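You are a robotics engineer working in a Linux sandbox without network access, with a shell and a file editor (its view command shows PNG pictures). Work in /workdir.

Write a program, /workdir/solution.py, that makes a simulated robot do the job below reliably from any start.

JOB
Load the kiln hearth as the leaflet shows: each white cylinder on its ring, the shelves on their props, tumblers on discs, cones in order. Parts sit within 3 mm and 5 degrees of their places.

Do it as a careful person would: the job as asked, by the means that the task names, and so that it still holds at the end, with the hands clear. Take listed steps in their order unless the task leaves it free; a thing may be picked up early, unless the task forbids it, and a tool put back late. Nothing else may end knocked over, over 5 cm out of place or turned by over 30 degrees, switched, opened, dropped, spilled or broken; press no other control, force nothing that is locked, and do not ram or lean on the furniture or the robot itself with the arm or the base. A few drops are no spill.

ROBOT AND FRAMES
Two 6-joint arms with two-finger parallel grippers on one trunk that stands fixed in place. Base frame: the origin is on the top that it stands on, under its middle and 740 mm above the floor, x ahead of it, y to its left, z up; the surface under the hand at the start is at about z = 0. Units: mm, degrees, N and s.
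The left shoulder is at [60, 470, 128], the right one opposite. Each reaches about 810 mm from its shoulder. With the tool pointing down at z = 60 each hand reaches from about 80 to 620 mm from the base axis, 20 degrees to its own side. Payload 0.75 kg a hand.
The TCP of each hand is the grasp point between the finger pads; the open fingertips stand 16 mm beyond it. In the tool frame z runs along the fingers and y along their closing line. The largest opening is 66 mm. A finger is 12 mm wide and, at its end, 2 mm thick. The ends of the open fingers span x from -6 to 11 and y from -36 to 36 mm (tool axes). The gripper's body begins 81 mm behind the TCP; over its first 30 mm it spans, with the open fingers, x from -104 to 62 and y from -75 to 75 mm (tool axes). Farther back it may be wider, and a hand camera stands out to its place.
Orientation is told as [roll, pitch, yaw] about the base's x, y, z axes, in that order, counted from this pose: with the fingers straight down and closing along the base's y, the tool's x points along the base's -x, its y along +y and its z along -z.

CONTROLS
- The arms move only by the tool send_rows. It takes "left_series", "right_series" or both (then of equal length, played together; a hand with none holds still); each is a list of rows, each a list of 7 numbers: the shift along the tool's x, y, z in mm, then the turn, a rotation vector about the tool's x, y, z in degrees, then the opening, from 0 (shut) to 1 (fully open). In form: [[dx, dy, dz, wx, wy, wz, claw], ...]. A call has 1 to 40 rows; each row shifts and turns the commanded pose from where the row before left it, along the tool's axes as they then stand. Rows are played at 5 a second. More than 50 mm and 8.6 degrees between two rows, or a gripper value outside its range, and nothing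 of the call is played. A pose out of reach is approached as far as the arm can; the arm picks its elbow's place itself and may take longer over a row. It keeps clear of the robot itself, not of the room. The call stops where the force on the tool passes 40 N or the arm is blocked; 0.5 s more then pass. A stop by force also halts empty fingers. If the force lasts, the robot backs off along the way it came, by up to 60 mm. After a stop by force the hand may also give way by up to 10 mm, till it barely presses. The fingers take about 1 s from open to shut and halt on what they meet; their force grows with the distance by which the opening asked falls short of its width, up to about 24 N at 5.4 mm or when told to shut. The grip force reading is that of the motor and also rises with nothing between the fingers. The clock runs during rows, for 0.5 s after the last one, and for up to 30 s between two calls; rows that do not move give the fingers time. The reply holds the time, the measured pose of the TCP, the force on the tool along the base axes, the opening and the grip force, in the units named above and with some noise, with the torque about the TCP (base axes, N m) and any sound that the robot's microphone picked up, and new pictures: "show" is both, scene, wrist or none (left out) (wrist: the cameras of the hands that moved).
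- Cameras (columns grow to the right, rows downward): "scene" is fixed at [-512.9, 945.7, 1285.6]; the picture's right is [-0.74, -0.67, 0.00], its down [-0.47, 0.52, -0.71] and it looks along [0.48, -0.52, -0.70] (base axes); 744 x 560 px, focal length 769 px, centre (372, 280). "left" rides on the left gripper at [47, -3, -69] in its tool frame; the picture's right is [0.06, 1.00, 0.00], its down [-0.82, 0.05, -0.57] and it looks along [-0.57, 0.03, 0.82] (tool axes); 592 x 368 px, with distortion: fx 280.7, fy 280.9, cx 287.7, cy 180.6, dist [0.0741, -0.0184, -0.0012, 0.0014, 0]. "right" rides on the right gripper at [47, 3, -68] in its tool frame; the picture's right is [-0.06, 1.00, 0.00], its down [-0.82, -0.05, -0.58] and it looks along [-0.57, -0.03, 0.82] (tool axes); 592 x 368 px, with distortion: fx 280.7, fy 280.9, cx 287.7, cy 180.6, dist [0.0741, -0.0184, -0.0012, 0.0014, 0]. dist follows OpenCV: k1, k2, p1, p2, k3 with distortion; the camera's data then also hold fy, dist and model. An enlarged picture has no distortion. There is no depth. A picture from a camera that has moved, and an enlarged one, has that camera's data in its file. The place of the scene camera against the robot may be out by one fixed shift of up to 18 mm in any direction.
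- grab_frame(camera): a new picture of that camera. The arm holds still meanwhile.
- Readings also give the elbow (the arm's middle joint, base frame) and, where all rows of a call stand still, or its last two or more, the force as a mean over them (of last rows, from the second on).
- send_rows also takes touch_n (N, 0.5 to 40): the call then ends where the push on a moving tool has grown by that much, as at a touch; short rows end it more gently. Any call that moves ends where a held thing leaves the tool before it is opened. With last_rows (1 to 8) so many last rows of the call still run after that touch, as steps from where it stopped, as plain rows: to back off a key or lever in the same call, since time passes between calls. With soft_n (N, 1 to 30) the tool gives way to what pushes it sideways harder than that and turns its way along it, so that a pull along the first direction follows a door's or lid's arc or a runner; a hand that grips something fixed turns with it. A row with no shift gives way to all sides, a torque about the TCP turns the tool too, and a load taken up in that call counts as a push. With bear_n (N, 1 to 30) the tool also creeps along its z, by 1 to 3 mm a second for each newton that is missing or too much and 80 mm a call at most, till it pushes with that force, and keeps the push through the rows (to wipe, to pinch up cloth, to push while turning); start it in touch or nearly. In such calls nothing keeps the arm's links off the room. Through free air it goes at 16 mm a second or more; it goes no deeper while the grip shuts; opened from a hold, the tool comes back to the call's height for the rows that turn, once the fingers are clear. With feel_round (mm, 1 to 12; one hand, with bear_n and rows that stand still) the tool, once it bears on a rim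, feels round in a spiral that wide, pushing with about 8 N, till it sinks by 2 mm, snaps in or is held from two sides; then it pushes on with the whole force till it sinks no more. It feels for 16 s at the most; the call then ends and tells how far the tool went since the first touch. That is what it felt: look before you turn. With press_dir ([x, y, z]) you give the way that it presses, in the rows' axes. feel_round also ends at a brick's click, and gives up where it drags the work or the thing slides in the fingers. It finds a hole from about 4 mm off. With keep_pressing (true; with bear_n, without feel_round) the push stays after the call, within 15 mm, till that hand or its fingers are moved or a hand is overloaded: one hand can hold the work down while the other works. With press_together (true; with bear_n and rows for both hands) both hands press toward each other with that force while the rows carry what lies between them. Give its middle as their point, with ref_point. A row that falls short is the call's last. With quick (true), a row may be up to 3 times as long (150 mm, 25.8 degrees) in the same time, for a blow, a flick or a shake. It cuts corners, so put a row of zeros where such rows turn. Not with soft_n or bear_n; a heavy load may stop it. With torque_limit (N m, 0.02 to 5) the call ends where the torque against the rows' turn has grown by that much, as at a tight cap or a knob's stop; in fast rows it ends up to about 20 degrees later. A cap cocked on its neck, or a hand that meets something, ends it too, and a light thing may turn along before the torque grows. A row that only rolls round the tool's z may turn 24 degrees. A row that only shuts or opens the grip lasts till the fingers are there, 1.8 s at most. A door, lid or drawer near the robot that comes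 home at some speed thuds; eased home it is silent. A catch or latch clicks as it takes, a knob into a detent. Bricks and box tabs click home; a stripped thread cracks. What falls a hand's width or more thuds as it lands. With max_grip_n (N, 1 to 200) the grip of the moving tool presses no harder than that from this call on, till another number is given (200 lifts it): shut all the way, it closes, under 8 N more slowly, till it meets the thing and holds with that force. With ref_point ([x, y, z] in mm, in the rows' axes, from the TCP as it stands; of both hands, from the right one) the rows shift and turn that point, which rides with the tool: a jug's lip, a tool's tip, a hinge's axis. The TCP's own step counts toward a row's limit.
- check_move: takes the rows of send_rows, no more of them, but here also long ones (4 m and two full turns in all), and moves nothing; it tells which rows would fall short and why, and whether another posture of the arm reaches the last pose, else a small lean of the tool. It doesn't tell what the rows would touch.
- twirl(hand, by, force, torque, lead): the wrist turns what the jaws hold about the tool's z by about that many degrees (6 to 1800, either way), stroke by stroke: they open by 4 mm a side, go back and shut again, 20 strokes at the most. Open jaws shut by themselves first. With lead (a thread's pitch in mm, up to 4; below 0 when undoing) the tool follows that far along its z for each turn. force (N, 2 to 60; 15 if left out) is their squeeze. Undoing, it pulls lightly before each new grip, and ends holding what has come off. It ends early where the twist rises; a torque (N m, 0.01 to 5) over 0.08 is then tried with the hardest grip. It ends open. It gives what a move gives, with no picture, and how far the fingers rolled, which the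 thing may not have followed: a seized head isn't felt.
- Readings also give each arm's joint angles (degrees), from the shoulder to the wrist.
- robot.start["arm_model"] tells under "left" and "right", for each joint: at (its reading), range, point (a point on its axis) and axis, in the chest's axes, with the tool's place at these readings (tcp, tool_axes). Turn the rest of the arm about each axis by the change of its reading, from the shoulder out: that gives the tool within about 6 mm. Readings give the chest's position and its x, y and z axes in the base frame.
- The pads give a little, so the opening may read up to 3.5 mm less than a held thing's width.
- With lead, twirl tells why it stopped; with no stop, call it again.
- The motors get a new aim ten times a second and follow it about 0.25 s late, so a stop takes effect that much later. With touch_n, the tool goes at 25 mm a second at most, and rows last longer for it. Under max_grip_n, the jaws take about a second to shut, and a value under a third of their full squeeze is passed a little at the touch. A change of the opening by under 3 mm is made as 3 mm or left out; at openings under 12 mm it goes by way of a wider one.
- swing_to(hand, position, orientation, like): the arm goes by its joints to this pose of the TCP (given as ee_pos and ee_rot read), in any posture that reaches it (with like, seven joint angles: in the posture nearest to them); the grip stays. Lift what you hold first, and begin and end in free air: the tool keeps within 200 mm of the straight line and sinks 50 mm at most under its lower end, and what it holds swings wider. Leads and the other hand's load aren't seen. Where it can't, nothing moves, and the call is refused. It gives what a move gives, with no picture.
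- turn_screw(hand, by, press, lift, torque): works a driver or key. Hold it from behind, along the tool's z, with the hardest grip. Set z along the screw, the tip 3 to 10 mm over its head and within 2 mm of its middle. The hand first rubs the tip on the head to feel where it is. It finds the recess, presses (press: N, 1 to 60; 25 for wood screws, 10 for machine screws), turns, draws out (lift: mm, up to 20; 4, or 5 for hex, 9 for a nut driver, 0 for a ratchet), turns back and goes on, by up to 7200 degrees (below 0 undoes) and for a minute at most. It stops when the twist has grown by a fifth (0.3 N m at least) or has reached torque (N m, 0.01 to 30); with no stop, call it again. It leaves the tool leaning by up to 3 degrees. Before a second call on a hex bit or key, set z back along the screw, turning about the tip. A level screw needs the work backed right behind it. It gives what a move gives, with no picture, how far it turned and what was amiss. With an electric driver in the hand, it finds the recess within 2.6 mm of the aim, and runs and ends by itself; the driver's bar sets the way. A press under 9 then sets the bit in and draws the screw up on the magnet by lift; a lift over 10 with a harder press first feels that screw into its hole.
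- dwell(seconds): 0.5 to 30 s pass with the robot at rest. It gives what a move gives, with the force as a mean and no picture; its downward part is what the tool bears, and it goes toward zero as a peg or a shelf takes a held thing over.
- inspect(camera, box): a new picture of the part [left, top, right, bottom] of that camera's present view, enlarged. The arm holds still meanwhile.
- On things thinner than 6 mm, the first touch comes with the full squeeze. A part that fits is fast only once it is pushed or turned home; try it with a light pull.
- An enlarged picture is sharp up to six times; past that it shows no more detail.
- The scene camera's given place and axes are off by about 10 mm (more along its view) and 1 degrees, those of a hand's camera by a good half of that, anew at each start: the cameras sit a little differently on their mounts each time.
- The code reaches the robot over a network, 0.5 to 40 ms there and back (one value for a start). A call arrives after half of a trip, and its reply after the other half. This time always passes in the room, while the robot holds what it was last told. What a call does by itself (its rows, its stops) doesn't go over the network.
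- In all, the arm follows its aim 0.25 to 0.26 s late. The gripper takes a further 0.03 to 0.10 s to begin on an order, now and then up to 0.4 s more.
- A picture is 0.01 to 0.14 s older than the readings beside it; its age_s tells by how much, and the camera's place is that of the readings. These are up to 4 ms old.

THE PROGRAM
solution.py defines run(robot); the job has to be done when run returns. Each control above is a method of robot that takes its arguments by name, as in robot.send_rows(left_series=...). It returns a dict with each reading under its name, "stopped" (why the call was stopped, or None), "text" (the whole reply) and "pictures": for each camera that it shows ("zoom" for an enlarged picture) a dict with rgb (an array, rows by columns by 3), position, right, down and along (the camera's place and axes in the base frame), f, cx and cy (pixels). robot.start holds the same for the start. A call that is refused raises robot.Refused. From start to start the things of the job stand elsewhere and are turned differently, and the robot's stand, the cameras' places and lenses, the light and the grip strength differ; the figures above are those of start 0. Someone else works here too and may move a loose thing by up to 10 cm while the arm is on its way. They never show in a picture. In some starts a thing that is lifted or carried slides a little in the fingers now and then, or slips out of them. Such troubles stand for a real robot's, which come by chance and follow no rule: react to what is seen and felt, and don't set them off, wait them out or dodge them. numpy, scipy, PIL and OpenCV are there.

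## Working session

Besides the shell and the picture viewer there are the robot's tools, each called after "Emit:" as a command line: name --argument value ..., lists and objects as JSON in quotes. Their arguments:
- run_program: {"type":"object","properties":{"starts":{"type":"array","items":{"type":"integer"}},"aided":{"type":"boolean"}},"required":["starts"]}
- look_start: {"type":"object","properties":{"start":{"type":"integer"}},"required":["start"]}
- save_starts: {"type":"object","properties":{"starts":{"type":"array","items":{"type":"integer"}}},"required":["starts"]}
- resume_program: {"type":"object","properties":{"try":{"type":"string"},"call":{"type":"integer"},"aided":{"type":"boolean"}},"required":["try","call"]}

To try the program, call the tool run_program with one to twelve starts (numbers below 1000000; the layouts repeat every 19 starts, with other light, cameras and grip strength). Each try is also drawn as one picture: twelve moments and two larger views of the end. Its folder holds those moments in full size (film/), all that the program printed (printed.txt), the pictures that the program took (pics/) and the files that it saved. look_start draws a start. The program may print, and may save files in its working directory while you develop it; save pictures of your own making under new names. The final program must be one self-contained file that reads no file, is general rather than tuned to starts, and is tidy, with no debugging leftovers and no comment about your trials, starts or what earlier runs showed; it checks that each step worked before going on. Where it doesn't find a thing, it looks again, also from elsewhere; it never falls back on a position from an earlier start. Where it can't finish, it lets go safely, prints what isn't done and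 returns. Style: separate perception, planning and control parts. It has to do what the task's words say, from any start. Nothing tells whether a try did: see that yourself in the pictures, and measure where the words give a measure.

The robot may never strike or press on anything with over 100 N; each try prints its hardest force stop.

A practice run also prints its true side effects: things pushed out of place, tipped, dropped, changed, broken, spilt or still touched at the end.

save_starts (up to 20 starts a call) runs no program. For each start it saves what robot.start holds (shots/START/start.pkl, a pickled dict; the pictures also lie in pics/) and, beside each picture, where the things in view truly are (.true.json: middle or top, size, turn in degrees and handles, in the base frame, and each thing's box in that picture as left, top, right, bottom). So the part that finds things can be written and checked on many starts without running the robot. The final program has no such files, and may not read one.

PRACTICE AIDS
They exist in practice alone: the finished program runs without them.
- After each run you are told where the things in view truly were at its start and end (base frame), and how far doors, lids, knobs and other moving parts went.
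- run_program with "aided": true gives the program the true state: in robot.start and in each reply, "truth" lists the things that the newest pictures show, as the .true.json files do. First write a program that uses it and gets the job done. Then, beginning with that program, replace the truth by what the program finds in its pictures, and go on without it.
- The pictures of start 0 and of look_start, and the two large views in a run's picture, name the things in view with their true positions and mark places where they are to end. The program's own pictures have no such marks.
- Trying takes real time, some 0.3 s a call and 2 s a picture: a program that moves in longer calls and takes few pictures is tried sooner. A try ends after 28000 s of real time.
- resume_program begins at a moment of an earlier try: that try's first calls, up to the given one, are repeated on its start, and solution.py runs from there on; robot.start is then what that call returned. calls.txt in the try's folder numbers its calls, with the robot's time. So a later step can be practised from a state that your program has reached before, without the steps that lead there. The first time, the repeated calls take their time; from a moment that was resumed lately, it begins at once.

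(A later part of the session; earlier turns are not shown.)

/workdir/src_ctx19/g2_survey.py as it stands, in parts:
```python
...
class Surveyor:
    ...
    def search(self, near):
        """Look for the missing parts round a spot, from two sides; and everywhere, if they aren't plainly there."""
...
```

```bash
cd /workdir/dev && cat > ends.txt <<'EOF'
395 326 43 -90|384 136 296 -51 298 137 382 -53|298 82 298 8 384 41|384 42 298 43|384 -12 384 97|385 97 384 -13|298 82
1053 340 35 -83|409 -52 386 135 300 125 325 -62|308 71 317 -3 398 42|398 42 313 32|404 -13 392 96|391 97 405 -13|308 70
318 354 37 -90|326 130 327 -57 413 130 411 -57|326 76 326 2 411 37|326 38 413 37|412 92 413 -18|413 93 413 -18|325 77
385 340 27 -92|315 122 394 -69 401 118 310 -66|313 68 310 -6 398 25|312 29 399 25|397 -29 400 81|400 82 397 -30|313 68
1098 326 43 -90|298 136 297 -52 385 136 383 -52|298 83 297 9 384 42|298 43 384 43|383 -12 384 97|384 97 384 -12|298 83
1042 356 36 -87|411 132 324 128 420 -56 332 -59|327 75 330 1 414 38|329 35 415 39|417 -16 413 93|413 94 417 -15|327 75
382 357 36 -92|333 131 326 -57 418 129 412 -60|331 77 328 3 415 33|330 38 416 34|413 -22 417 88|417 89 413 -23|330 78
400 280 -113 -93|248 -204 258 -17 334 -209 344 -22|255 -70 251 -144 338 -116|338 -114 253 -111|335 -170 341 -59|341 -59 335 -169|255 -70
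401 357 36 -92|418 128 325 -56 333 131 411 -59|331 78 329 3 414 34|330 37 416 34|414 -21 418 89|418 89 413 -22|331 76
402 351 -69 -89|324 -164 411 -163 409 26 322 25|324 -30 325 -102 409 -69|409 -69 324 -70|409 -14 409 -124|409 -14 410 -124|323 -30
403 342 -73 -101|416 8 382 -175 332 24 298 -161|321 -28 307 -101 399 -84|399 -84 315 -68|389 -137 409 -30|408 -30 389 -138|322 -29
409 343 90 -92|318 184 405 181 398 -6 312 -3|316 130 314 56 400 87|315 90 401 86|400 33 404 141|403 142 400 33|317 131
410 345 -85 -92|400 -180 406 8 320 11 314 -177|317 -45 316 -118 402 -86|403 -88 318 -84|401 -142 405 -32|405 -33 401 -142|318 -45
411 341 12 -91|397 -84 310 -81 316 106 401 104|313 51 311 -21 399 11|313 13 400 11|398 -44 400 65|399 66 397 -44|314 52
412 357 -67 -84|405 33 319 24 341 -162 426 -154|325 -31 333 -105 415 -60|415 -59 330 -70|409 -4 422 -113|410 -5 422 -114|325 -30
413 354 37 -90|326 130 325 -57 412 130 411 -57|327 78 326 3 411 36|326 36 412 35|412 -18 412 91|411 92 412 -18|327 76
415 356 36 -87|410 132 324 128 419 -55 333 -59|327 75 330 2 414 39|329 34 414 40|416 -16 412 94|413 93 417 -17|327 74
416 367 -66 -93|430 25 420 -163 334 -158 344 30|342 -24 338 -99 426 -69|427 -71 340 -64|423 -125 429 -16|428 -15 424 -125|342 -25
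417 361 38 -88|424 -54 329 132 338 -57 416 134|331 77 335 4 420 41|334 38 420 40|417 95 422 -15|417 96 423 -14|332 77
418 354 47 -89|324 141 328 -47 415 -46 411 142|327 87 326 13 413 49|413 48 326 47|411 103 414 -6|413 103 414 -6|325 87
405 354 44 -87|418 -47 332 -52 406 142 320 137|323 82 327 8 412 47|326 44 412 48|409 102 415 -7|408 103 414 -7|324 82
406 355 -70 -90|326 -164 413 24 414 -163 327 23|328 -29 328 -103 413 -70|414 -69 327 -71|412 -125 413 -15|412 -14 413 -125|326 -31
407 340 35 -83|409 -51 386 135 302 125 324 -61|308 71 317 -3 398 42|313 31 399 42|405 -13 391 97|391 97 406 -13|307 71
408 338 -56 -93|391 -153 314 40 400 35 305 -149|312 -15 308 -89 396 -59|395 -58 310 -55|393 -114 399 -5|398 -3 392 -114|312 -16
EOF
cat > ends.py <<'EOF'
import numpy as np,sys
from scipy.optimize import least_squares
T=[{'pRL':(43,94),'pRR':(43,-94),'pFL':(-43,94),'pFR':(-43,-94)},{'narrow':(-43,40),'medium':(-43,-34),'wide':(43,0)},{'rshelf':(43,0),'fshelf':(-43,0)},{'ldisc':(43,55),'rdisc':(43,-55)},{'green':(43,55),'blue':(43,-55)},{'plaque':(-43,40)}]
E={}
for l in open(sys.argv[1]):
    g=l.split('|'); n,*h=g[0].split(); h=np.array(h,float)
    def errs(p):
        a=np.radians(p[2]+90); R=np.array([[np.cos(a),-np.sin(a)],[np.sin(a),np.cos(a)]]); o=p[:2]+R@[15,0]; out={}
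        for t,s in zip(T,g[1:]):
            for q in np.array(s.split(),float).reshape(-1,2):
                loc=R.T@(q-o); k=min(t,key=lambda k:np.linalg.norm(loc-t[k])); out[k]=loc-t[k]
        return out
    p=least_squares(lambda p:np.r_[np.ravel(list(errs(p).values()))/1.0,(p-h)/.25],h,bounds=(h-.5,h+.5)).x
    e=errs(p); w=sorted(e,key=lambda k:-np.linalg.norm(e[k]))[:2]
    print(n,*[f'{k} {np.linalg.norm(e[k]):.1f} {e[k].round(1)}' for k in w])
    for k in e: E.setdefault(k,[]).append(e[k])
for k,v in E.items(): v=np.array(v); print(k,len(v),'mean',v.mean(0).round(2),'sd',v.std(0).round(2),'max',np.linalg.norm(v,axis=1).max().round(1))
EOF
python ends.py ends.txt
```

```text
395 pRR 1.9 [-1.3 -1.3] pFR 1.4 [-1.4  0.2]
1053 plaque 1.2 [ 0.4 -1.2] ldisc 1.1 [ 0.9 -0.6]
318 green 1.4 [0.9 1. ] pRL 1.4 [ 1. -1.]
385 green 1.8 [0.1 1.8] pRL 1.2 [-0.  -1.2]
1098 pFR 1.1 [-0.5 -0.9] pFL 1.0 [-0.3 -0.9]
1042 pRR 1.5 [ 1.2 -0.9] ldisc 1.4 [ 1.2 -0.7]
382 blue 1.9 [ 0.  -1.9] pRL 1.3 [-0.6  1.2]
400 ldisc 1.5 [-0.1  1.5] green 1.5 [-0.1  1.5]
401 pRR 1.2 [-0.7  1. ] wide 1.1 [-1.1  0. ]
402 medium 2.0 [1.4 1.5] narrow 1.3 [ 1.2 -0.5]
403 pFR 1.3 [ 1.1 -0.6] pRR 1.3 [0.3 1.3]
409 ldisc 1.8 [ 1.  -1.5] rshelf 1.6 [-0.  -1.6]
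410 narrow 1.6 [-1.3 -1. ] wide 1.3 [-1.   0.9]
411 narrow 1.7 [-0.7 -1.5] medium 1.3 [-1.2  0.5]
412 rdisc 2.0 [1.1 1.7] pFR 1.6 [1.1 1.1]
413 rshelf 1.6 [ 0.1 -1.6] narrow 1.5 [1.  1.1]
415 green 1.6 [ 1.4 -0.8] medium 1.3 [0.1 1.3]
416 rshelf 2.4 [ 1.8 -1.6] blue 1.9 [ 1.8 -0.7]
417 blue 1.6 [1.6 0.5] pFL 1.2 [-0.6  1.1]
418 green 1.7 [ 1.7 -0.3] narrow 1.5 [1.4 0.3]
405 fshelf 1.5 [0.1 1.5] blue 1.1 [-0.9  0.5]
406 narrow 1.5 [1.1 1. ] plaque 1.4 [-0.9 -1. ]
407 blue 1.5 [ 1.4 -0.6] rshelf 1.2 [ 1.2 -0.2]
408 plaque 1.3 [ 0.2 -1.3] rshelf 1.2 [-0.8  0.9]
pRL 24 mean [ 0.12 -0.19] sd [0.53 0.59] max 1.4
pFR 24 mean [0.05 0.14] sd [0.74 0.54] max 1.6
pFL 24 mean [-0.05  0.01] sd [0.52 0.63] max 1.2
pRR 24 mean [ 0.08 -0.05] sd [0.69 0.63] max 1.9
narrow 24 mean [ 0.11 -0.04] sd [0.7  0.71] max 1.7
medium 24 mean [-0.02  0.02] sd [0.68 0.73] max 2.0
wide 24 mean [-0.11 -0.14] sd [0.54 0.51] max 1.3
rshelf 24 mean [ 0.44 -0.01] sd [0.58 0.84] max 2.4
fshelf 24 mean [0.37 0.14] sd [0.36 0.66] max 1.5
rdisc 24 mean [0.15 0.17] sd [0.61 0.57] max 2.0
ldisc 24 mean [ 0.25 -0.23] sd [0.42 0.74] max 1.8
green 24 mean [0.12 0.21] sd [0.8  0.72] max 1.8
blue 24 mean [ 0.32 -0.01] sd [0.7  0.71] max 1.9
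plaque 24 mean [ 0.04 -0.28] sd [0.51 0.64] max 1.4
```

```bash
cd /workdir; ls pics | grep -i leaf
```

```text
leaf.png
```

View /workdir/pics/leaf.png

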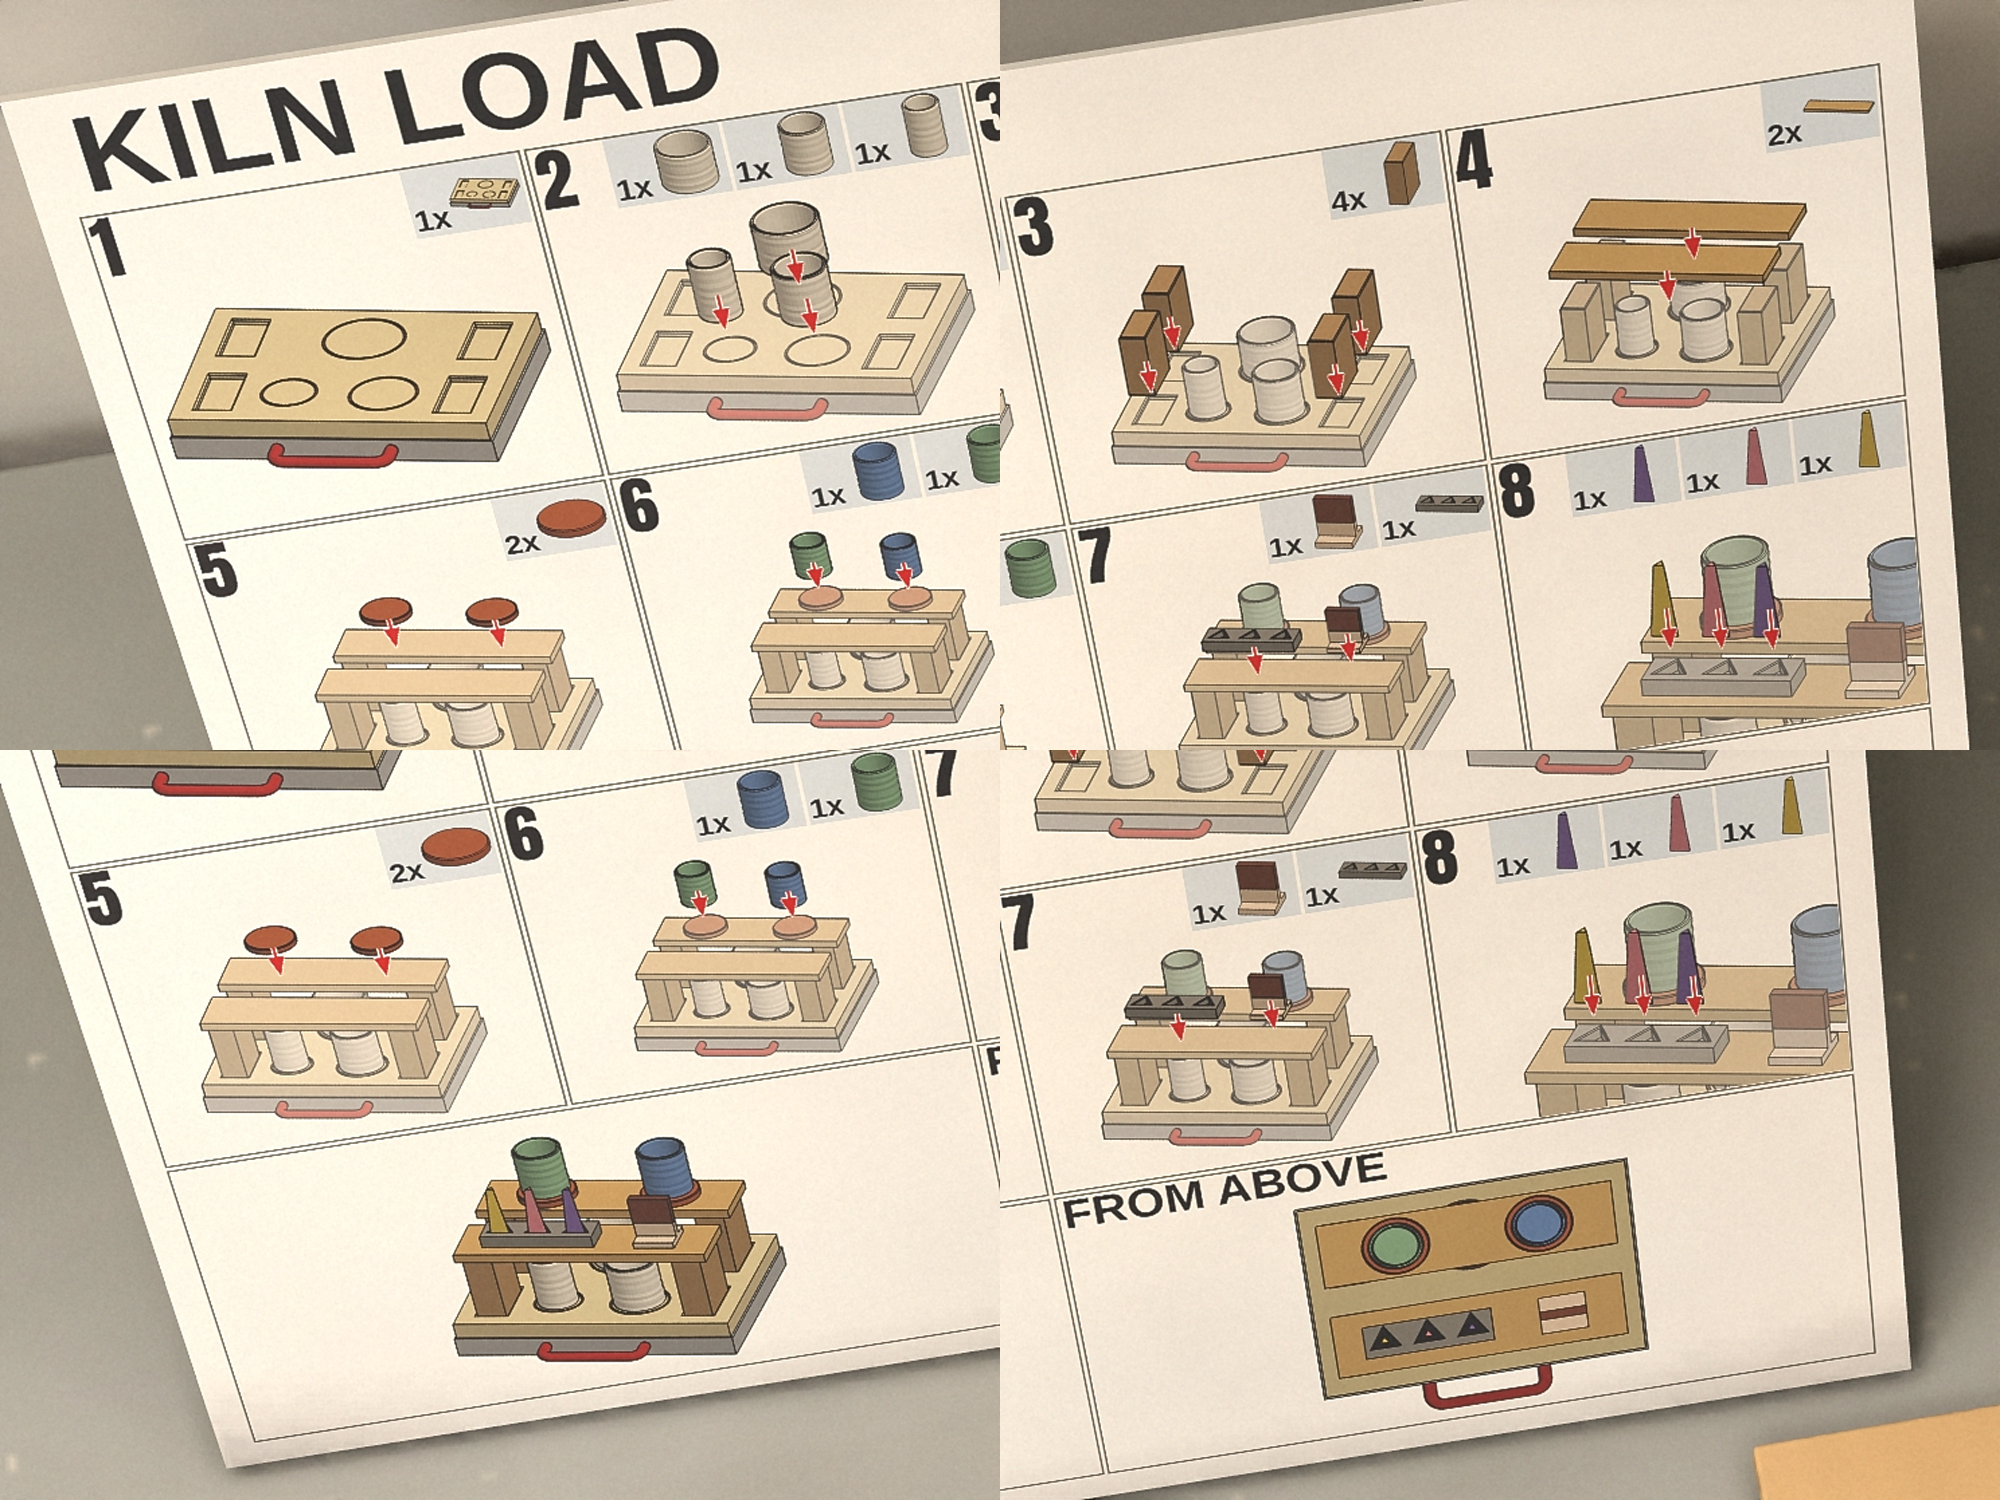

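```bash
cd /workdir && cat src/g1_cell.py src/f1_arm.py | cut -c1-130
```

```text
# ======================================================================================================
# Control: both arms among the things on the table
# ======================================================================================================

class Cell:
    def __init__(self, robot):
        self.world = World()
        self.arms = [Arm(robot, hand) for hand in SIDES]
        self.cameras = {arm: WristCamera(robot, arm, self.arms) for arm in self.arms}
        self.scene = SceneCamera(robot, self.arms)

    def partner(self, arm):
        return self.arms[arm is self.arms[0]]

    def obstacles(self, arm, *without):
        return [GROUND, *self.world.bodies(*without), *self.partner(arm).bodies()]

    def go(self, arm, goal, held=None):
        """Take an arm, and the part that it holds, round everything known to a posture."""
        load = held and Body(held.shape, inverse(arm.tool) @ held.pose)
        opening = max(arm.opening, arm.asked_opening)
        if np.isnan(goal).any():
            raise Trouble(f"the {arm.hand} arm can't reach that far")
        route = plan_route(arm.model, arm.joints, goal, opening, self.obstacles(arm, held), load)
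        if route is None:
            raise Trouble(f"the {arm.hand} arm has no free way")
        try:
            arm.follow(route, 28.0 if held else 42.0)
        finally:
            if held:
                held.pose = arm.tool @ load.pose

    def park(self, arm, watched=None, rank=0):
        """Fold an arm away, if it can be, so that the scene camera sees the most of the hearth or of some points."""
        middle = WORKTOP[0] if self.world.hearth is None else self.world.hearth.position[:2]
        watched = watched or [level_grid(middle, 130, 170, 25) + height * Z for height in (40, 200)]
        postures = parking_postures(arm.model, self.obstacles(arm), self.scene.pose[:3, 3], watched)
        for posture in np.roll(postures, -rank, axis=0)[:2].repeat(2, axis=0):
            with contextlib.suppress(Trouble):
                if travel(arm.joints, posture) > 8:
                    self.go(arm, posture)
                return

    def make_way(self, arm):
        if travel(self.partner(arm).joints, PARKS).min() > 8:
            self.park(self.partner(arm))

    def post_watch(self, arm, thing, goal):
        """Bring the idle hand round to watch a held part come down to its goal; returns the camera that can do so."""
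        watcher, landed = self.partner(arm), part(thing.kind, goal)
        joints = arm.model.joints(goal @ inverse(thing.pose) @ arm.tool)
        obstacles = self.obstacles(watcher, thing) + arm_bodies(arm.model.frames(joints), WIDEST)
        unsure = 2 * goal[:3, 1] if thing.kind is SHELF else unit(arm.model.camera(joints)[:3, 3] - landed.position)
        for posture in watching_postures(watcher.model, watcher.joints, landed, unsure, obstacles)[:12:4]:
            with contextlib.suppress(Trouble):
                watcher.asked_opening = WIDEST
                self.go(watcher, posture)
                return self.cameras[watcher]
        self.make_way(arm)
        return self.scene


# ======================================================================================================
# Control: one arm
# ======================================================================================================

class Trouble(Exception):
    """A step did not go as planned."""


class Lost(Trouble):
    """A part is not where it should be; it is likely near a spot."""

    def __init__(self, message, near):
        super().__init__(message)
        self.near = near


class Shifted(Trouble):
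    """The hearth is not where it should be."""


def read_tool(reply, hand):
    rotation = Rotation.from_euler("xyz", reply[f"{hand}_ee_rot"], degrees=True).as_matrix()
    return make_pose(rotation @ np.diag([-1.0, 1.0, -1.0]), reply[f"{hand}_ee_pos"])


def rows_between(start, end):
    """Shifts and turns, along the tool's axes and within a row's limits, that lead from one pose to another."""
    twist = twist_between(start, end)
    count = int(max(np.linalg.norm(twist[:3]) / 48, np.linalg.norm(twist[3:]) / 8.3)) + 1
    poses = [blend(start, end, i / count) for i in range(count + 1)]
    steps = [inverse(a) @ b for a, b in zip(poses, poses[1:])]
    return [[*step[:3, 3].tolist(), *turn_vector(step[:3, :3]).tolist()] for step in steps]


class Arm:
    """An arm's readings and motions.

    Each joint sags under its command and stops short of it by its friction. So the command leads by the sag
    and, while the joint is to turn, by the friction's band. Both are learnt from every free motion.
    """

    BAND = np.array([0.1, 0.9, 0.4, 0.07, 0.1, 0.1])
    NEGLIGIBLE = np.array([0.05, 0.08, 0.12, 0.08, 0.08, 0.2])

    def __init__(self, robot, hand):
        self.robot, self.hand, self.side = robot, hand, SIDES[hand]
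        self.command = read_tool(robot.start, hand)
        mount = inverse(self.command) @ camera_pose(robot.start["pictures"][hand])
        drawn = CAMERA_PLACE * [1, self.side, 1]
        if np.linalg.norm(mount[:3, 3] - drawn) < 3:   # the difference is only the reading's error
            mount[:3, 3] = drawn
        self.model = ArmModel(self.side, mount)
        self.sag, self.band = np.array([0, -1.0, -0.35, 0, -0.1, 0]), self.BAND
        self.asked_opening, self.bias = WIDEST, np.zeros(6)
        self.note(robot.start)

    def note_camera(self, picture):
        """The camera's pose is the finer reading; the tool's readings are made to agree with it."""
        tool = camera_pose(picture) @ inverse(self.model.given_mount)
        self.bias = twist_between(read_tool(self.reply, self.hand), tool)
        self.note(self.reply)

    def note(self, reply):
        tool = read_tool(reply, self.hand)
        self.joints = solve_joints(self.side, motion(self.bias, tool[:3, 3]) @ tool)
        if np.isnan(self.joints).any():   # the arm is stretched so far that the pose tells its angles poorly
            self.joints = np.delete(reply[f"{self.hand}_joint angles"], 2)
        self.opening = reply[f"{self.hand}_finger_gap"]
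        self.force = np.array(reply[f"{self.hand}_wrist_force"])  # dev
        self.reply = reply

    @property
    def tool(self):
        return self.model.tool(self.joints)

    @property
    def holding(self):
        return self.asked_opening == 0 and self.opening > 1.5

    def bodies(self):
        frames = self.model.frames(self.joints)
        return [Body(ARM_ROOT, frames[1]), *arm_bodies(frames, self.opening)]

    def send(self, rows):
        """Play rows; after a stop the command is where the tool stands."""
        for first in range(0, len(rows), 40):
            series = [[*row, self.asked_opening / WIDEST] for row in rows[first:first + 40]]
            try:
                reply = self.robot.send_rows(**{f"{self.hand}_series": series}, show="none")
            except self.robot.Refused as refusal:
                self.anchor()
                raise Trouble(f"the {self.hand} arm refused a motion") from refusal
            self.note(reply)
            if reply["stopped"] or "short" in reply["text"]:
                self.command = read_tool(reply, self.hand)
                log("STOP", reply["text"])  # dev
                raise Trouble(f"the {self.hand} arm stopped: {reply['stopped'] or 'a row fell short'}")

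    def play(self, waypoints, free=True):
        """Lead the joints through the waypoints, one for each row, and leave them at rest within their bands."""
        trail = np.vstack([[self.joints] * 3, waypoints])
        ways = np.clip((trail[3:] - trail[:-3]) / self.NEGLIGIBLE, -1, 1) ** 3
        leads = np.vstack([ways, ways[-1], np.zeros(6)]) * self.band + self.sag
        rows = []
        for command in link_frames(self.side, np.vstack([waypoints, [waypoints[-1]] * 2]) + leads)[:, 6]:
            rows += rows_between(self.command, command)
            self.command = command
        self.send(rows)
        trace(self, trail, ways, free)  # dev
        if free:
            short, far = waypoints[-1] - self.joints, np.abs(trail[-1] - trail[0]).max() > 12
            self.sag = self.sag + (0.9 if far else 0.45) * np.abs(ways[-1]) * short
            self.band = np.clip(self.band + (not far) * 0.15 * ways[-1] * short, 0.5 * self.BAND, 1.6 * self.BAND)

    def follow(self, path, stride=40.0, free=True):
        """Go along a path of joint angles."""
        self.play(paced(self.side, np.vstack([self.joints, path]), stride), free)

    def glide(self, tool, stride=8.0, free=True):
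        """Go in a straight line to a pose of the tool."""
        path = self.model.joints(straight_line(self.tool, tool))
        if np.isnan(path).any():
            raise Trouble(f"the {self.hand} arm can't reach that far")
        self.follow(path[1:], stride, free)

    def back_off(self, shift):
        """Go by a shift, or by as much of it as can be reached."""
        path = self.model.joints(straight_line(self.tool, shifted(self.tool, shift)))[1:]
        path = path[np.logical_and.accumulate(path[:, 2] > STRAIGHTEST)]
        if len(path):
            self.follow(path, 10.0, free=False)

    def settle(self, tool, within=0.6):
        """Bring the tool, which is already near, precisely to a pose; give up rather than push ever harder."""
        made_up = 0.0
        for _ in range(7):
            miss = np.linalg.norm(twist_between(self.tool, tool) * [1, 1, 0.7, 0.8, 0.8, 0.8])
            if miss < within or made_up > 9:
                break
            self.glide(tool, 5.0)
            within, made_up = 1.12 * within, made_up + miss
        log(f"   settled after {_}", twist_between(tool, self.tool))  # dev

    def anchor(self):
        """Give the arm a command that is known exactly, where it stands."""
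        position, orientation = (list(self.reply[f"{self.hand}_ee_{name}"]) for name in ("pos", "rot"))
        self.command = read_tool(self.reply, self.hand)
        with contextlib.suppress(self.robot.Refused):
            self.note(self.robot.swing_to(hand=self.hand, position=position, orientation=orientation,
                                          like=list(self.reply[f"{self.hand}_joint angles"])))

    def set_fingers(self, opening):
        """Open or shut the fingers while the arm holds still."""
        self.asked_opening = float(np.clip(opening, 0, WIDEST))
        self.send([[0.0] * 6] * 3)
```

```bash
cd /workdir/dev && cat > v7.py <<'EOF'
import re,glob,sys,numpy as np
num=lambda s:np.array(re.findall(r'-?\d+\.?\d*(?:e-?\d+)?',s),float)
for d in sorted(glob.glob('/workdir/runs/06[35]*')):
    L=open(d+'/log.txt').read().split('\n'); out=[]; S=None; first=True
    for i,l in enumerate(L):
        if 'RESULT plaque' in l: out.append('R'+l.split()[3]); 
        if 'check plaque' in l: out.append('c'+l.split()[3])
        if re.search(r'\] (yellow|pink|purple) cone: .*final True',l): S=np.zeros(3)
        if re.search(r'\]    plaque \[',l) and S is not None: v=num(l.split('plaque')[1]); S+=v[[0,1,5]]
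        if re.search('RESULT (yellow|pink|purple)',l): out.append('('+' '.join(f'{x:.1f}' for x in S)+')')
        if re.search(r'\] plaque: plaque at .*133\. *\] by',l):
            v=num(l.split('at')[1]); p=v[:2]; t=num(l.split(' to ')[1])[:2]; s=sum(num(x.split('sight')[1])[:2] for x in L[i+1:i+8] if 'sight' in x)
            out.append(f'off{(p-t).round(1)} close{(p+s-t).round(1)}')
    print(d[-4:],*out)
EOF
python v7.py; grep -n "SOCKET_PLAY\|^SOCKET\|^TOLER" ../src/*.py | cut -c1-170; sed -n 85,107p ../src/d3_tracking.py
```

```text
1042 R1.6 c0.54 (0.3 -0.6 0.1) (-0.1 0.5 -0.2) (0.2 -0.1 -0.0) c0.60
1053 R1.4 c0.39 (0.4 -0.1 -0.8) (0.3 -0.2 -0.6) (0.1 -0.2 0.1) c0.89 c1.05 off[ 1.1 -0.1] close[ 0.8 -0.5] R1.9 c0.59
1098 R1.6 c0.77 c0.60 (-0.0 0.2 0.2) (0.1 0.3 0.2) (0.2 -0.2 0.3) c0.46
t318 R1.3 c0.30 (-0.1 -0.1 0.6) (-0.6 -0.1 0.0) (-0.2 0.5 -0.4) c0.67
t382 R1.8 c0.68 (0.3 -0.1 -0.7) (0.2 -0.1 0.2) (0.0 0.4 -0.1) c0.49
t385 R1.4 c0.38 (0.0 -0.4 -0.2) (-0.1 -0.2 -0.1) (0.0 -0.5 -0.8) c0.74 c0.75 c1.00 c1.61 off[-1.3 -3.7] close[-0.  -2.3] R1.6 c0.44
t395 R1.6 c0.39 (-0.3 -1.6 0.6) (-0.5 0.4 -1.3) (0.4 0.5 0.7) c0.53
t400 R1.2 c0.29 (-0.4 -1.0 1.1) (-0.6 -0.2 -0.2) (0.1 0.0 0.4) c0.87 c0.80 off[-1.1 -0.8] close[-1.6 -1.8] R1.6 c0.56
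t401 R1.3 c0.37 (-0.3 -0.9 -0.8) (0.8 0.4 0.5) (0.3 0.3 0.0) c0.36
t402 R1.6 c0.53 (0.1 -0.1 -0.1) (-0.2 0.0 0.1) (0.1 0.5 -0.0) c0.35
t403 R1.8 c0.55 R1.0 c0.46 (0.2 -2.0 -0.3) (-0.2 -0.2 -0.4) (-0.2 -0.2 0.1) c1.27 c1.03 off[-0.7 -1.9] close[-0.6 -2. ] R1.1 c0.70
t409 R1.6 c0.52 c0.50 (-0.0 -0.2 0.1) (0.1 0.5 0.0) (0.7 0.1 0.3) c0.46
t405 R1.7 c0.40 (-0.4 -0.0 0.6) (0.0 0.4 -0.1) (0.1 0.1 0.3) c1.01 c0.78 off[-0.   0.7] close[-0.3  2. ] R1.9 c0.62
t406 R2.1 off[-0.2 -0.5] close[-0.5 -0.6] R1.8 c0.53 c0.53 (0.2 -0.3 0.2) (-0.2 0.9 -0.2) (0.2 -0.4 -0.2) c0.64
t407 R1.2 c0.43 (0.1 -0.9 0.3) (0.0 0.6 0.0) (-0.3 -0.6 0.3) c0.83 c0.85 off[-1.4  0.2] close[-1.4 -0.1] R1.1 c0.53
t408 R1.7 c0.52 (0.1 -0.8 -0.3) (0.0 -0.2 0.1) (-0.0 -0.2 0.4) c0.66
t410 R1.2 c0.37 (0.1 -0.4 -0.1) (-0.1 -0.7 -0.6) (0.2 -0.3 0.3) c0.65
t411 R1.3 c0.27 (0.0 -0.1 0.3) (0.2 0.6 0.2) (0.5 0.5 -0.2) c0.95 c0.98 off[0.5 1.8] close[0.4 1.5] R1.5 c0.35
t412 R2.5 off[-0.8 -0.6] close[-0.2  0.6] R2.0 c0.54 (0.2 -0.2 0.2) (0.2 0.2 -0.6) (0.1 -1.5 1.2) c1.14 c1.07 off[ 1.3 -2.1] close[ 1.4 -2.2] R1.2 c0.41
t413 R1.8 c0.50 (0.2 -1.0 -0.8) (0.9 -0.1 0.9) (-0.3 0.2 -0.7) c0.37
t415 R5.5 off[-4.6 -0.2] close[-4.6 -0. ] R2.2 c0.32 (0.2 -0.3 0.5) (0.0 -0.1 0.3) (-0.6 -1.4 -0.3) c1.08 c1.05 off[-0.9 -2. ] close[-0.1 -2.2] R1.7 c0.47
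t416 R0.9 c0.36 (0.2 -0.1 0.1) (0.0 -0.8 -0.7) (0.3 -0.1 -0.2) c0.73 c0.78 off[ 0.8 -1.7] close[ 0.8 -1.5] R0.9 c0.30
t417 R1.1 c0.45 (-0.1 -0.2 0.1) (0.3 -0.0 0.3) (-0.0 0.2 -0.5) c0.28
t418 R2.6 off[-0.8 -1.5] close[-0.5 -1.5] R1.7 c0.54 (0.0 0.3 0.0) (-0.1 0.5 -0.2) (0.4 -0.1 -0.0) c0.96 c0.95 off[0.9 2. ] close[0.9 1.8] R2.6 off[-0.3  1.5] close[0.3 0.1] R2.4 c0.46
../src/b2_things.py:12:SOCKETS, SOCKET_DEPTH, SOCKET_PLAY = (34, 0, -34), 9.0, 0.6
../src/b2_things.py:14:TOLERANCE = np.array([3.0, 5.0])   # mm and degrees
../src/d3_tracking.py:115:            errors += [[(np.linalg.norm(offsets, axis=1).max() + SOCKET_PLAY) / TOLERANCE[0], 0]]
        return [thing for thing in self.forgotten[-8:] if thing.kind in self.missing]

    def on_table(self, points):
        """Which points lie over the table, well within its edges."""
        return np.all(np.abs(transform(inverse(self.table.pose), points)[..., :2]) < TABLE_SIZE / 2 - 25, axis=-1)

    def riders(self, thing):
        """The loaded parts that stay in a part while it is set right."""
        return [other for other in self.loaded.values() if thing.kind is PLAQUE and other.kind in CONES]

    def places(self, slot):
        """A slot's pose on the hearth, and on the part that it rests on as that truly lies; a socket has only that."""
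        on_hearth = self.hearth.pose @ slot.pose
        if len(slot.bases) != 1 or slot.bases[0] not in self.loaded:
            return on_hearth, on_hearth
        base = slot.bases[0]
        on_base = nearest_symmetry(base.kind, self.loaded[base].pose, on_hearth) @ inverse(base.pose) @ slot.pose
        return on_base if slot.depth else on_hearth, on_base

    def target(self, slot):
        return blend(*self.places(slot), 0.5)

    def error(self, slot, thing):
```

```bash
cd /workdir; ls; wc -l src/*.py; diff -r src src_ctx19 && echo same; cat src/h_job.py
```

```text
data
data_bak
dev
layouts.txt
more.txt
pics
resume.txt
runs
shots
solution.py
solution_v032.py
solution_v054.py
solution_v056.py
src
src_ctx10
src_ctx11
src_ctx12
src_ctx13
src_ctx14
src_ctx15
src_ctx16
src_ctx17
src_ctx17b
src_ctx18
src_ctx19
src_ctx6
src_ctx8
src_ctx9
start0
   375 src/a_geometry.py
   167 src/b1_robot.py
   255 src/b2_things.py
   315 src/c_vision.py
   179 src/d1_calibration.py
   415 src/d2_finder.py
   264 src/d3_tracking.py
   136 src/e1_routes.py
   217 src/e2_grasps.py
   276 src/e3_transfers.py
   157 src/f1_arm.py
    62 src/g1_cell.py
   205 src/g2_survey.py
   321 src/g3_handling.py
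   147 src/h_job.py
  3491 total
same


# ======================================================================================================
# The job
# ======================================================================================================

class Job:
    """Loads the leaflet's places in their order, and checks each."""

    MOST_STEPS = 18   # for any one place

    def __init__(self, robot):
        self.cell = Cell(robot)
        self.world = self.cell.world
        self.surveyor = Surveyor(self.cell)
        self.planner = Planner(self.world, self.cell.arms)
        self.steps, self.placings = Counter(), Counter()
        self.uncovered = False

    @property
    def open_slots(self):
        return [slot for slot in PLAN if slot not in self.world.loaded]

    def prepare(self):
        self.surveyor.calibrate()
        self.surveyor.survey()

    def choose(self, slot):
        """The next transfer for a slot. While there is none, the parts for it are looked at anew; in the end, None."""
        world = self.world
        for _ in range(3):
            if not any(thing.kind is slot.kind for thing in world.loose):
                self.surveyor.search_everywhere()
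            transfer = self.planner.next_transfer(slot)
            while not transfer and world.trim_clutter(slot.kind):
                transfer = self.planner.next_transfer(slot)
            transfer = transfer or self.planner.next_push(slot)
            if transfer:
                return transfer
            log("NOTE no transfer")  # dev
            for thing in [thing for thing in world.loose if thing.kind is slot.kind or thing in world.strays]:
                if thing in world.parts:
                    world.forget(thing)
                    self.surveyor.search(thing.position)
        return None

    def uncover(self, slot):
        """Take the shelves off again, once, to look under them for a slot's part."""
        def shelves():
            return [thing for thing in self.world.loaded.values() if thing.kind is SHELF]

        if self.uncovered or not shelves():
            raise Trouble(f"no {slot.kind.name} was found that the hands can take")
        self.uncovered = True
        for _ in range(self.MOST_STEPS):
            if shelves() and (transfer := self.planner.removal(shelves()[0])):
                self.carry_out(transfer, slot)
        self.surveyor.search(self.world.hearth.position)

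    def dig_out(self, slot):
        """Unload what shuts in a slot's part, till that can be pushed free and laid on a free spot."""
        planner, spot = self.planner, self.world.hearth.position
        for _ in range(self.MOST_STEPS):
            things = [thing for thing in self.world.loose if thing.kind is slot.kind]
            if not things:
                return
            thing = min(things, key=lambda each: np.linalg.norm(each.position - spot))
            transfer = planner.removal(thing) or planner.push(thing) or planner.unloading(thing)
            if not transfer:
                raise Trouble(f"the hands can't take the {slot.kind.name} where it lies")
            if self.carry_out(transfer, slot) and transfer.thing is thing:
                return
            spot = thing.position

    def limit(self, slot):
        """The share of the tolerance that a part may use: the more often it was placed, the more."""
        return min(0.58 + 0.08 * self.placings[slot], 0.93)

    def review(self):
        """Look the load over; a part that others hold in place is only taken up again if it is beyond the tolerance."""
        free = [slot for slot, thing in self.world.loaded.items()
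                if not slot.depth and self.planner.topmost(thing) is thing]
        self.surveyor.review({slot: self.limit(slot) + 0.06 if slot in free else 1.0 for slot in PLAN})

    def advance(self, slot):
        """Count a part that is seen at a slot as loaded, or else make one transfer towards that."""
        self.steps[slot] += 1
        if self.steps[slot] > self.MOST_STEPS:
            raise Trouble(f"the {slot.name} could not be brought to its place")
        for thing in self.world.loose:
            if thing.kind is slot.kind and self.world.error(slot, thing) < self.limit(slot):
                return self.world.count_loaded(slot, thing)
        checkpoint(self)  # dev
        transfer = self.choose(slot)
        if transfer:
            return self.carry_out(transfer, slot)
        return self.uncover(slot) if slot.kind in self.world.missing else self.dig_out(slot)

    def carry_out(self, transfer, slot):
        """Make a transfer; returns whether it worked. If not, take stock, and look the load over if it was near."""
        log(f"{slot.name}: {transfer.thing.kind.name} at {transfer.thing.position} by {transfer.arm.hand} tilt {angle_between(transfer.tool[:3, 2], -Z):.0f} skew {transfer.skew} cost {transfer.cost:.1f} final {transfer.final} to {transfer.goal[:3, 3]}")  # dev
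        self.world.unload(transfer.thing)
        handler = Handler(self.cell, transfer, slot, self.placings[slot] > 0)
        try:
            handler.run()
            self.placings[slot] += transfer.final
            if transfer.final: log(f"RESULT {slot.name} {3 * self.world.error(slot, transfer.thing):.1f} mm {misplacement(transfer.thing, self.world.target(slot))[1]:.1f} deg")  # dev
        except Trouble as trouble:
            self.take_stock(transfer, trouble)
            if np.linalg.norm((handler.mishap - self.world.hearth.position)[:2]) < 220 + transfer.thing.shape.bounds[1]:
                self.review()
        return handler.mishap is None

    def take_stock(self, transfer, trouble):
        """After a transfer has failed, find what has moved and note what to shun."""
        if isinstance(trouble, Shifted):
            self.surveyor.follow_hearth()
        else:
            self.planner.failures.append((transfer, 0.4 if isinstance(trouble, Lost) else 1.0))
        if isinstance(trouble, Lost):
            log("LOST", trouble)  # dev
            self.surveyor.search(trouble.near)

    def work(self):
        """Load everything; each layer is looked over before the next covers it, and all of them at the end."""
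        for cover in (SHELF, DISC, YELLOW, None):
            stage = list(itertools.takewhile(lambda slot: slot.kind is not cover, PLAN))
            while self.open_slots and self.open_slots[0] in stage:
                self.advance(self.open_slots[0])
                if not self.open_slots or self.open_slots[0] not in stage:
                    self.review()

    def withdraw(self):
        for arm in self.cell.arms:
            self.cell.park(arm)


def run(robot):
    job = Job(robot)
    try:
        job.prepare()
        job.work()
    except (Trouble, robot.Refused) as trouble:
        print(f"Stopped: {trouble}.")
    job.withdraw()
    names = [slot.name for slot in job.open_slots]
    print(f"Not loaded: {', '.join(names)}." if names else "The hearth is loaded as the leaflet shows.")
```

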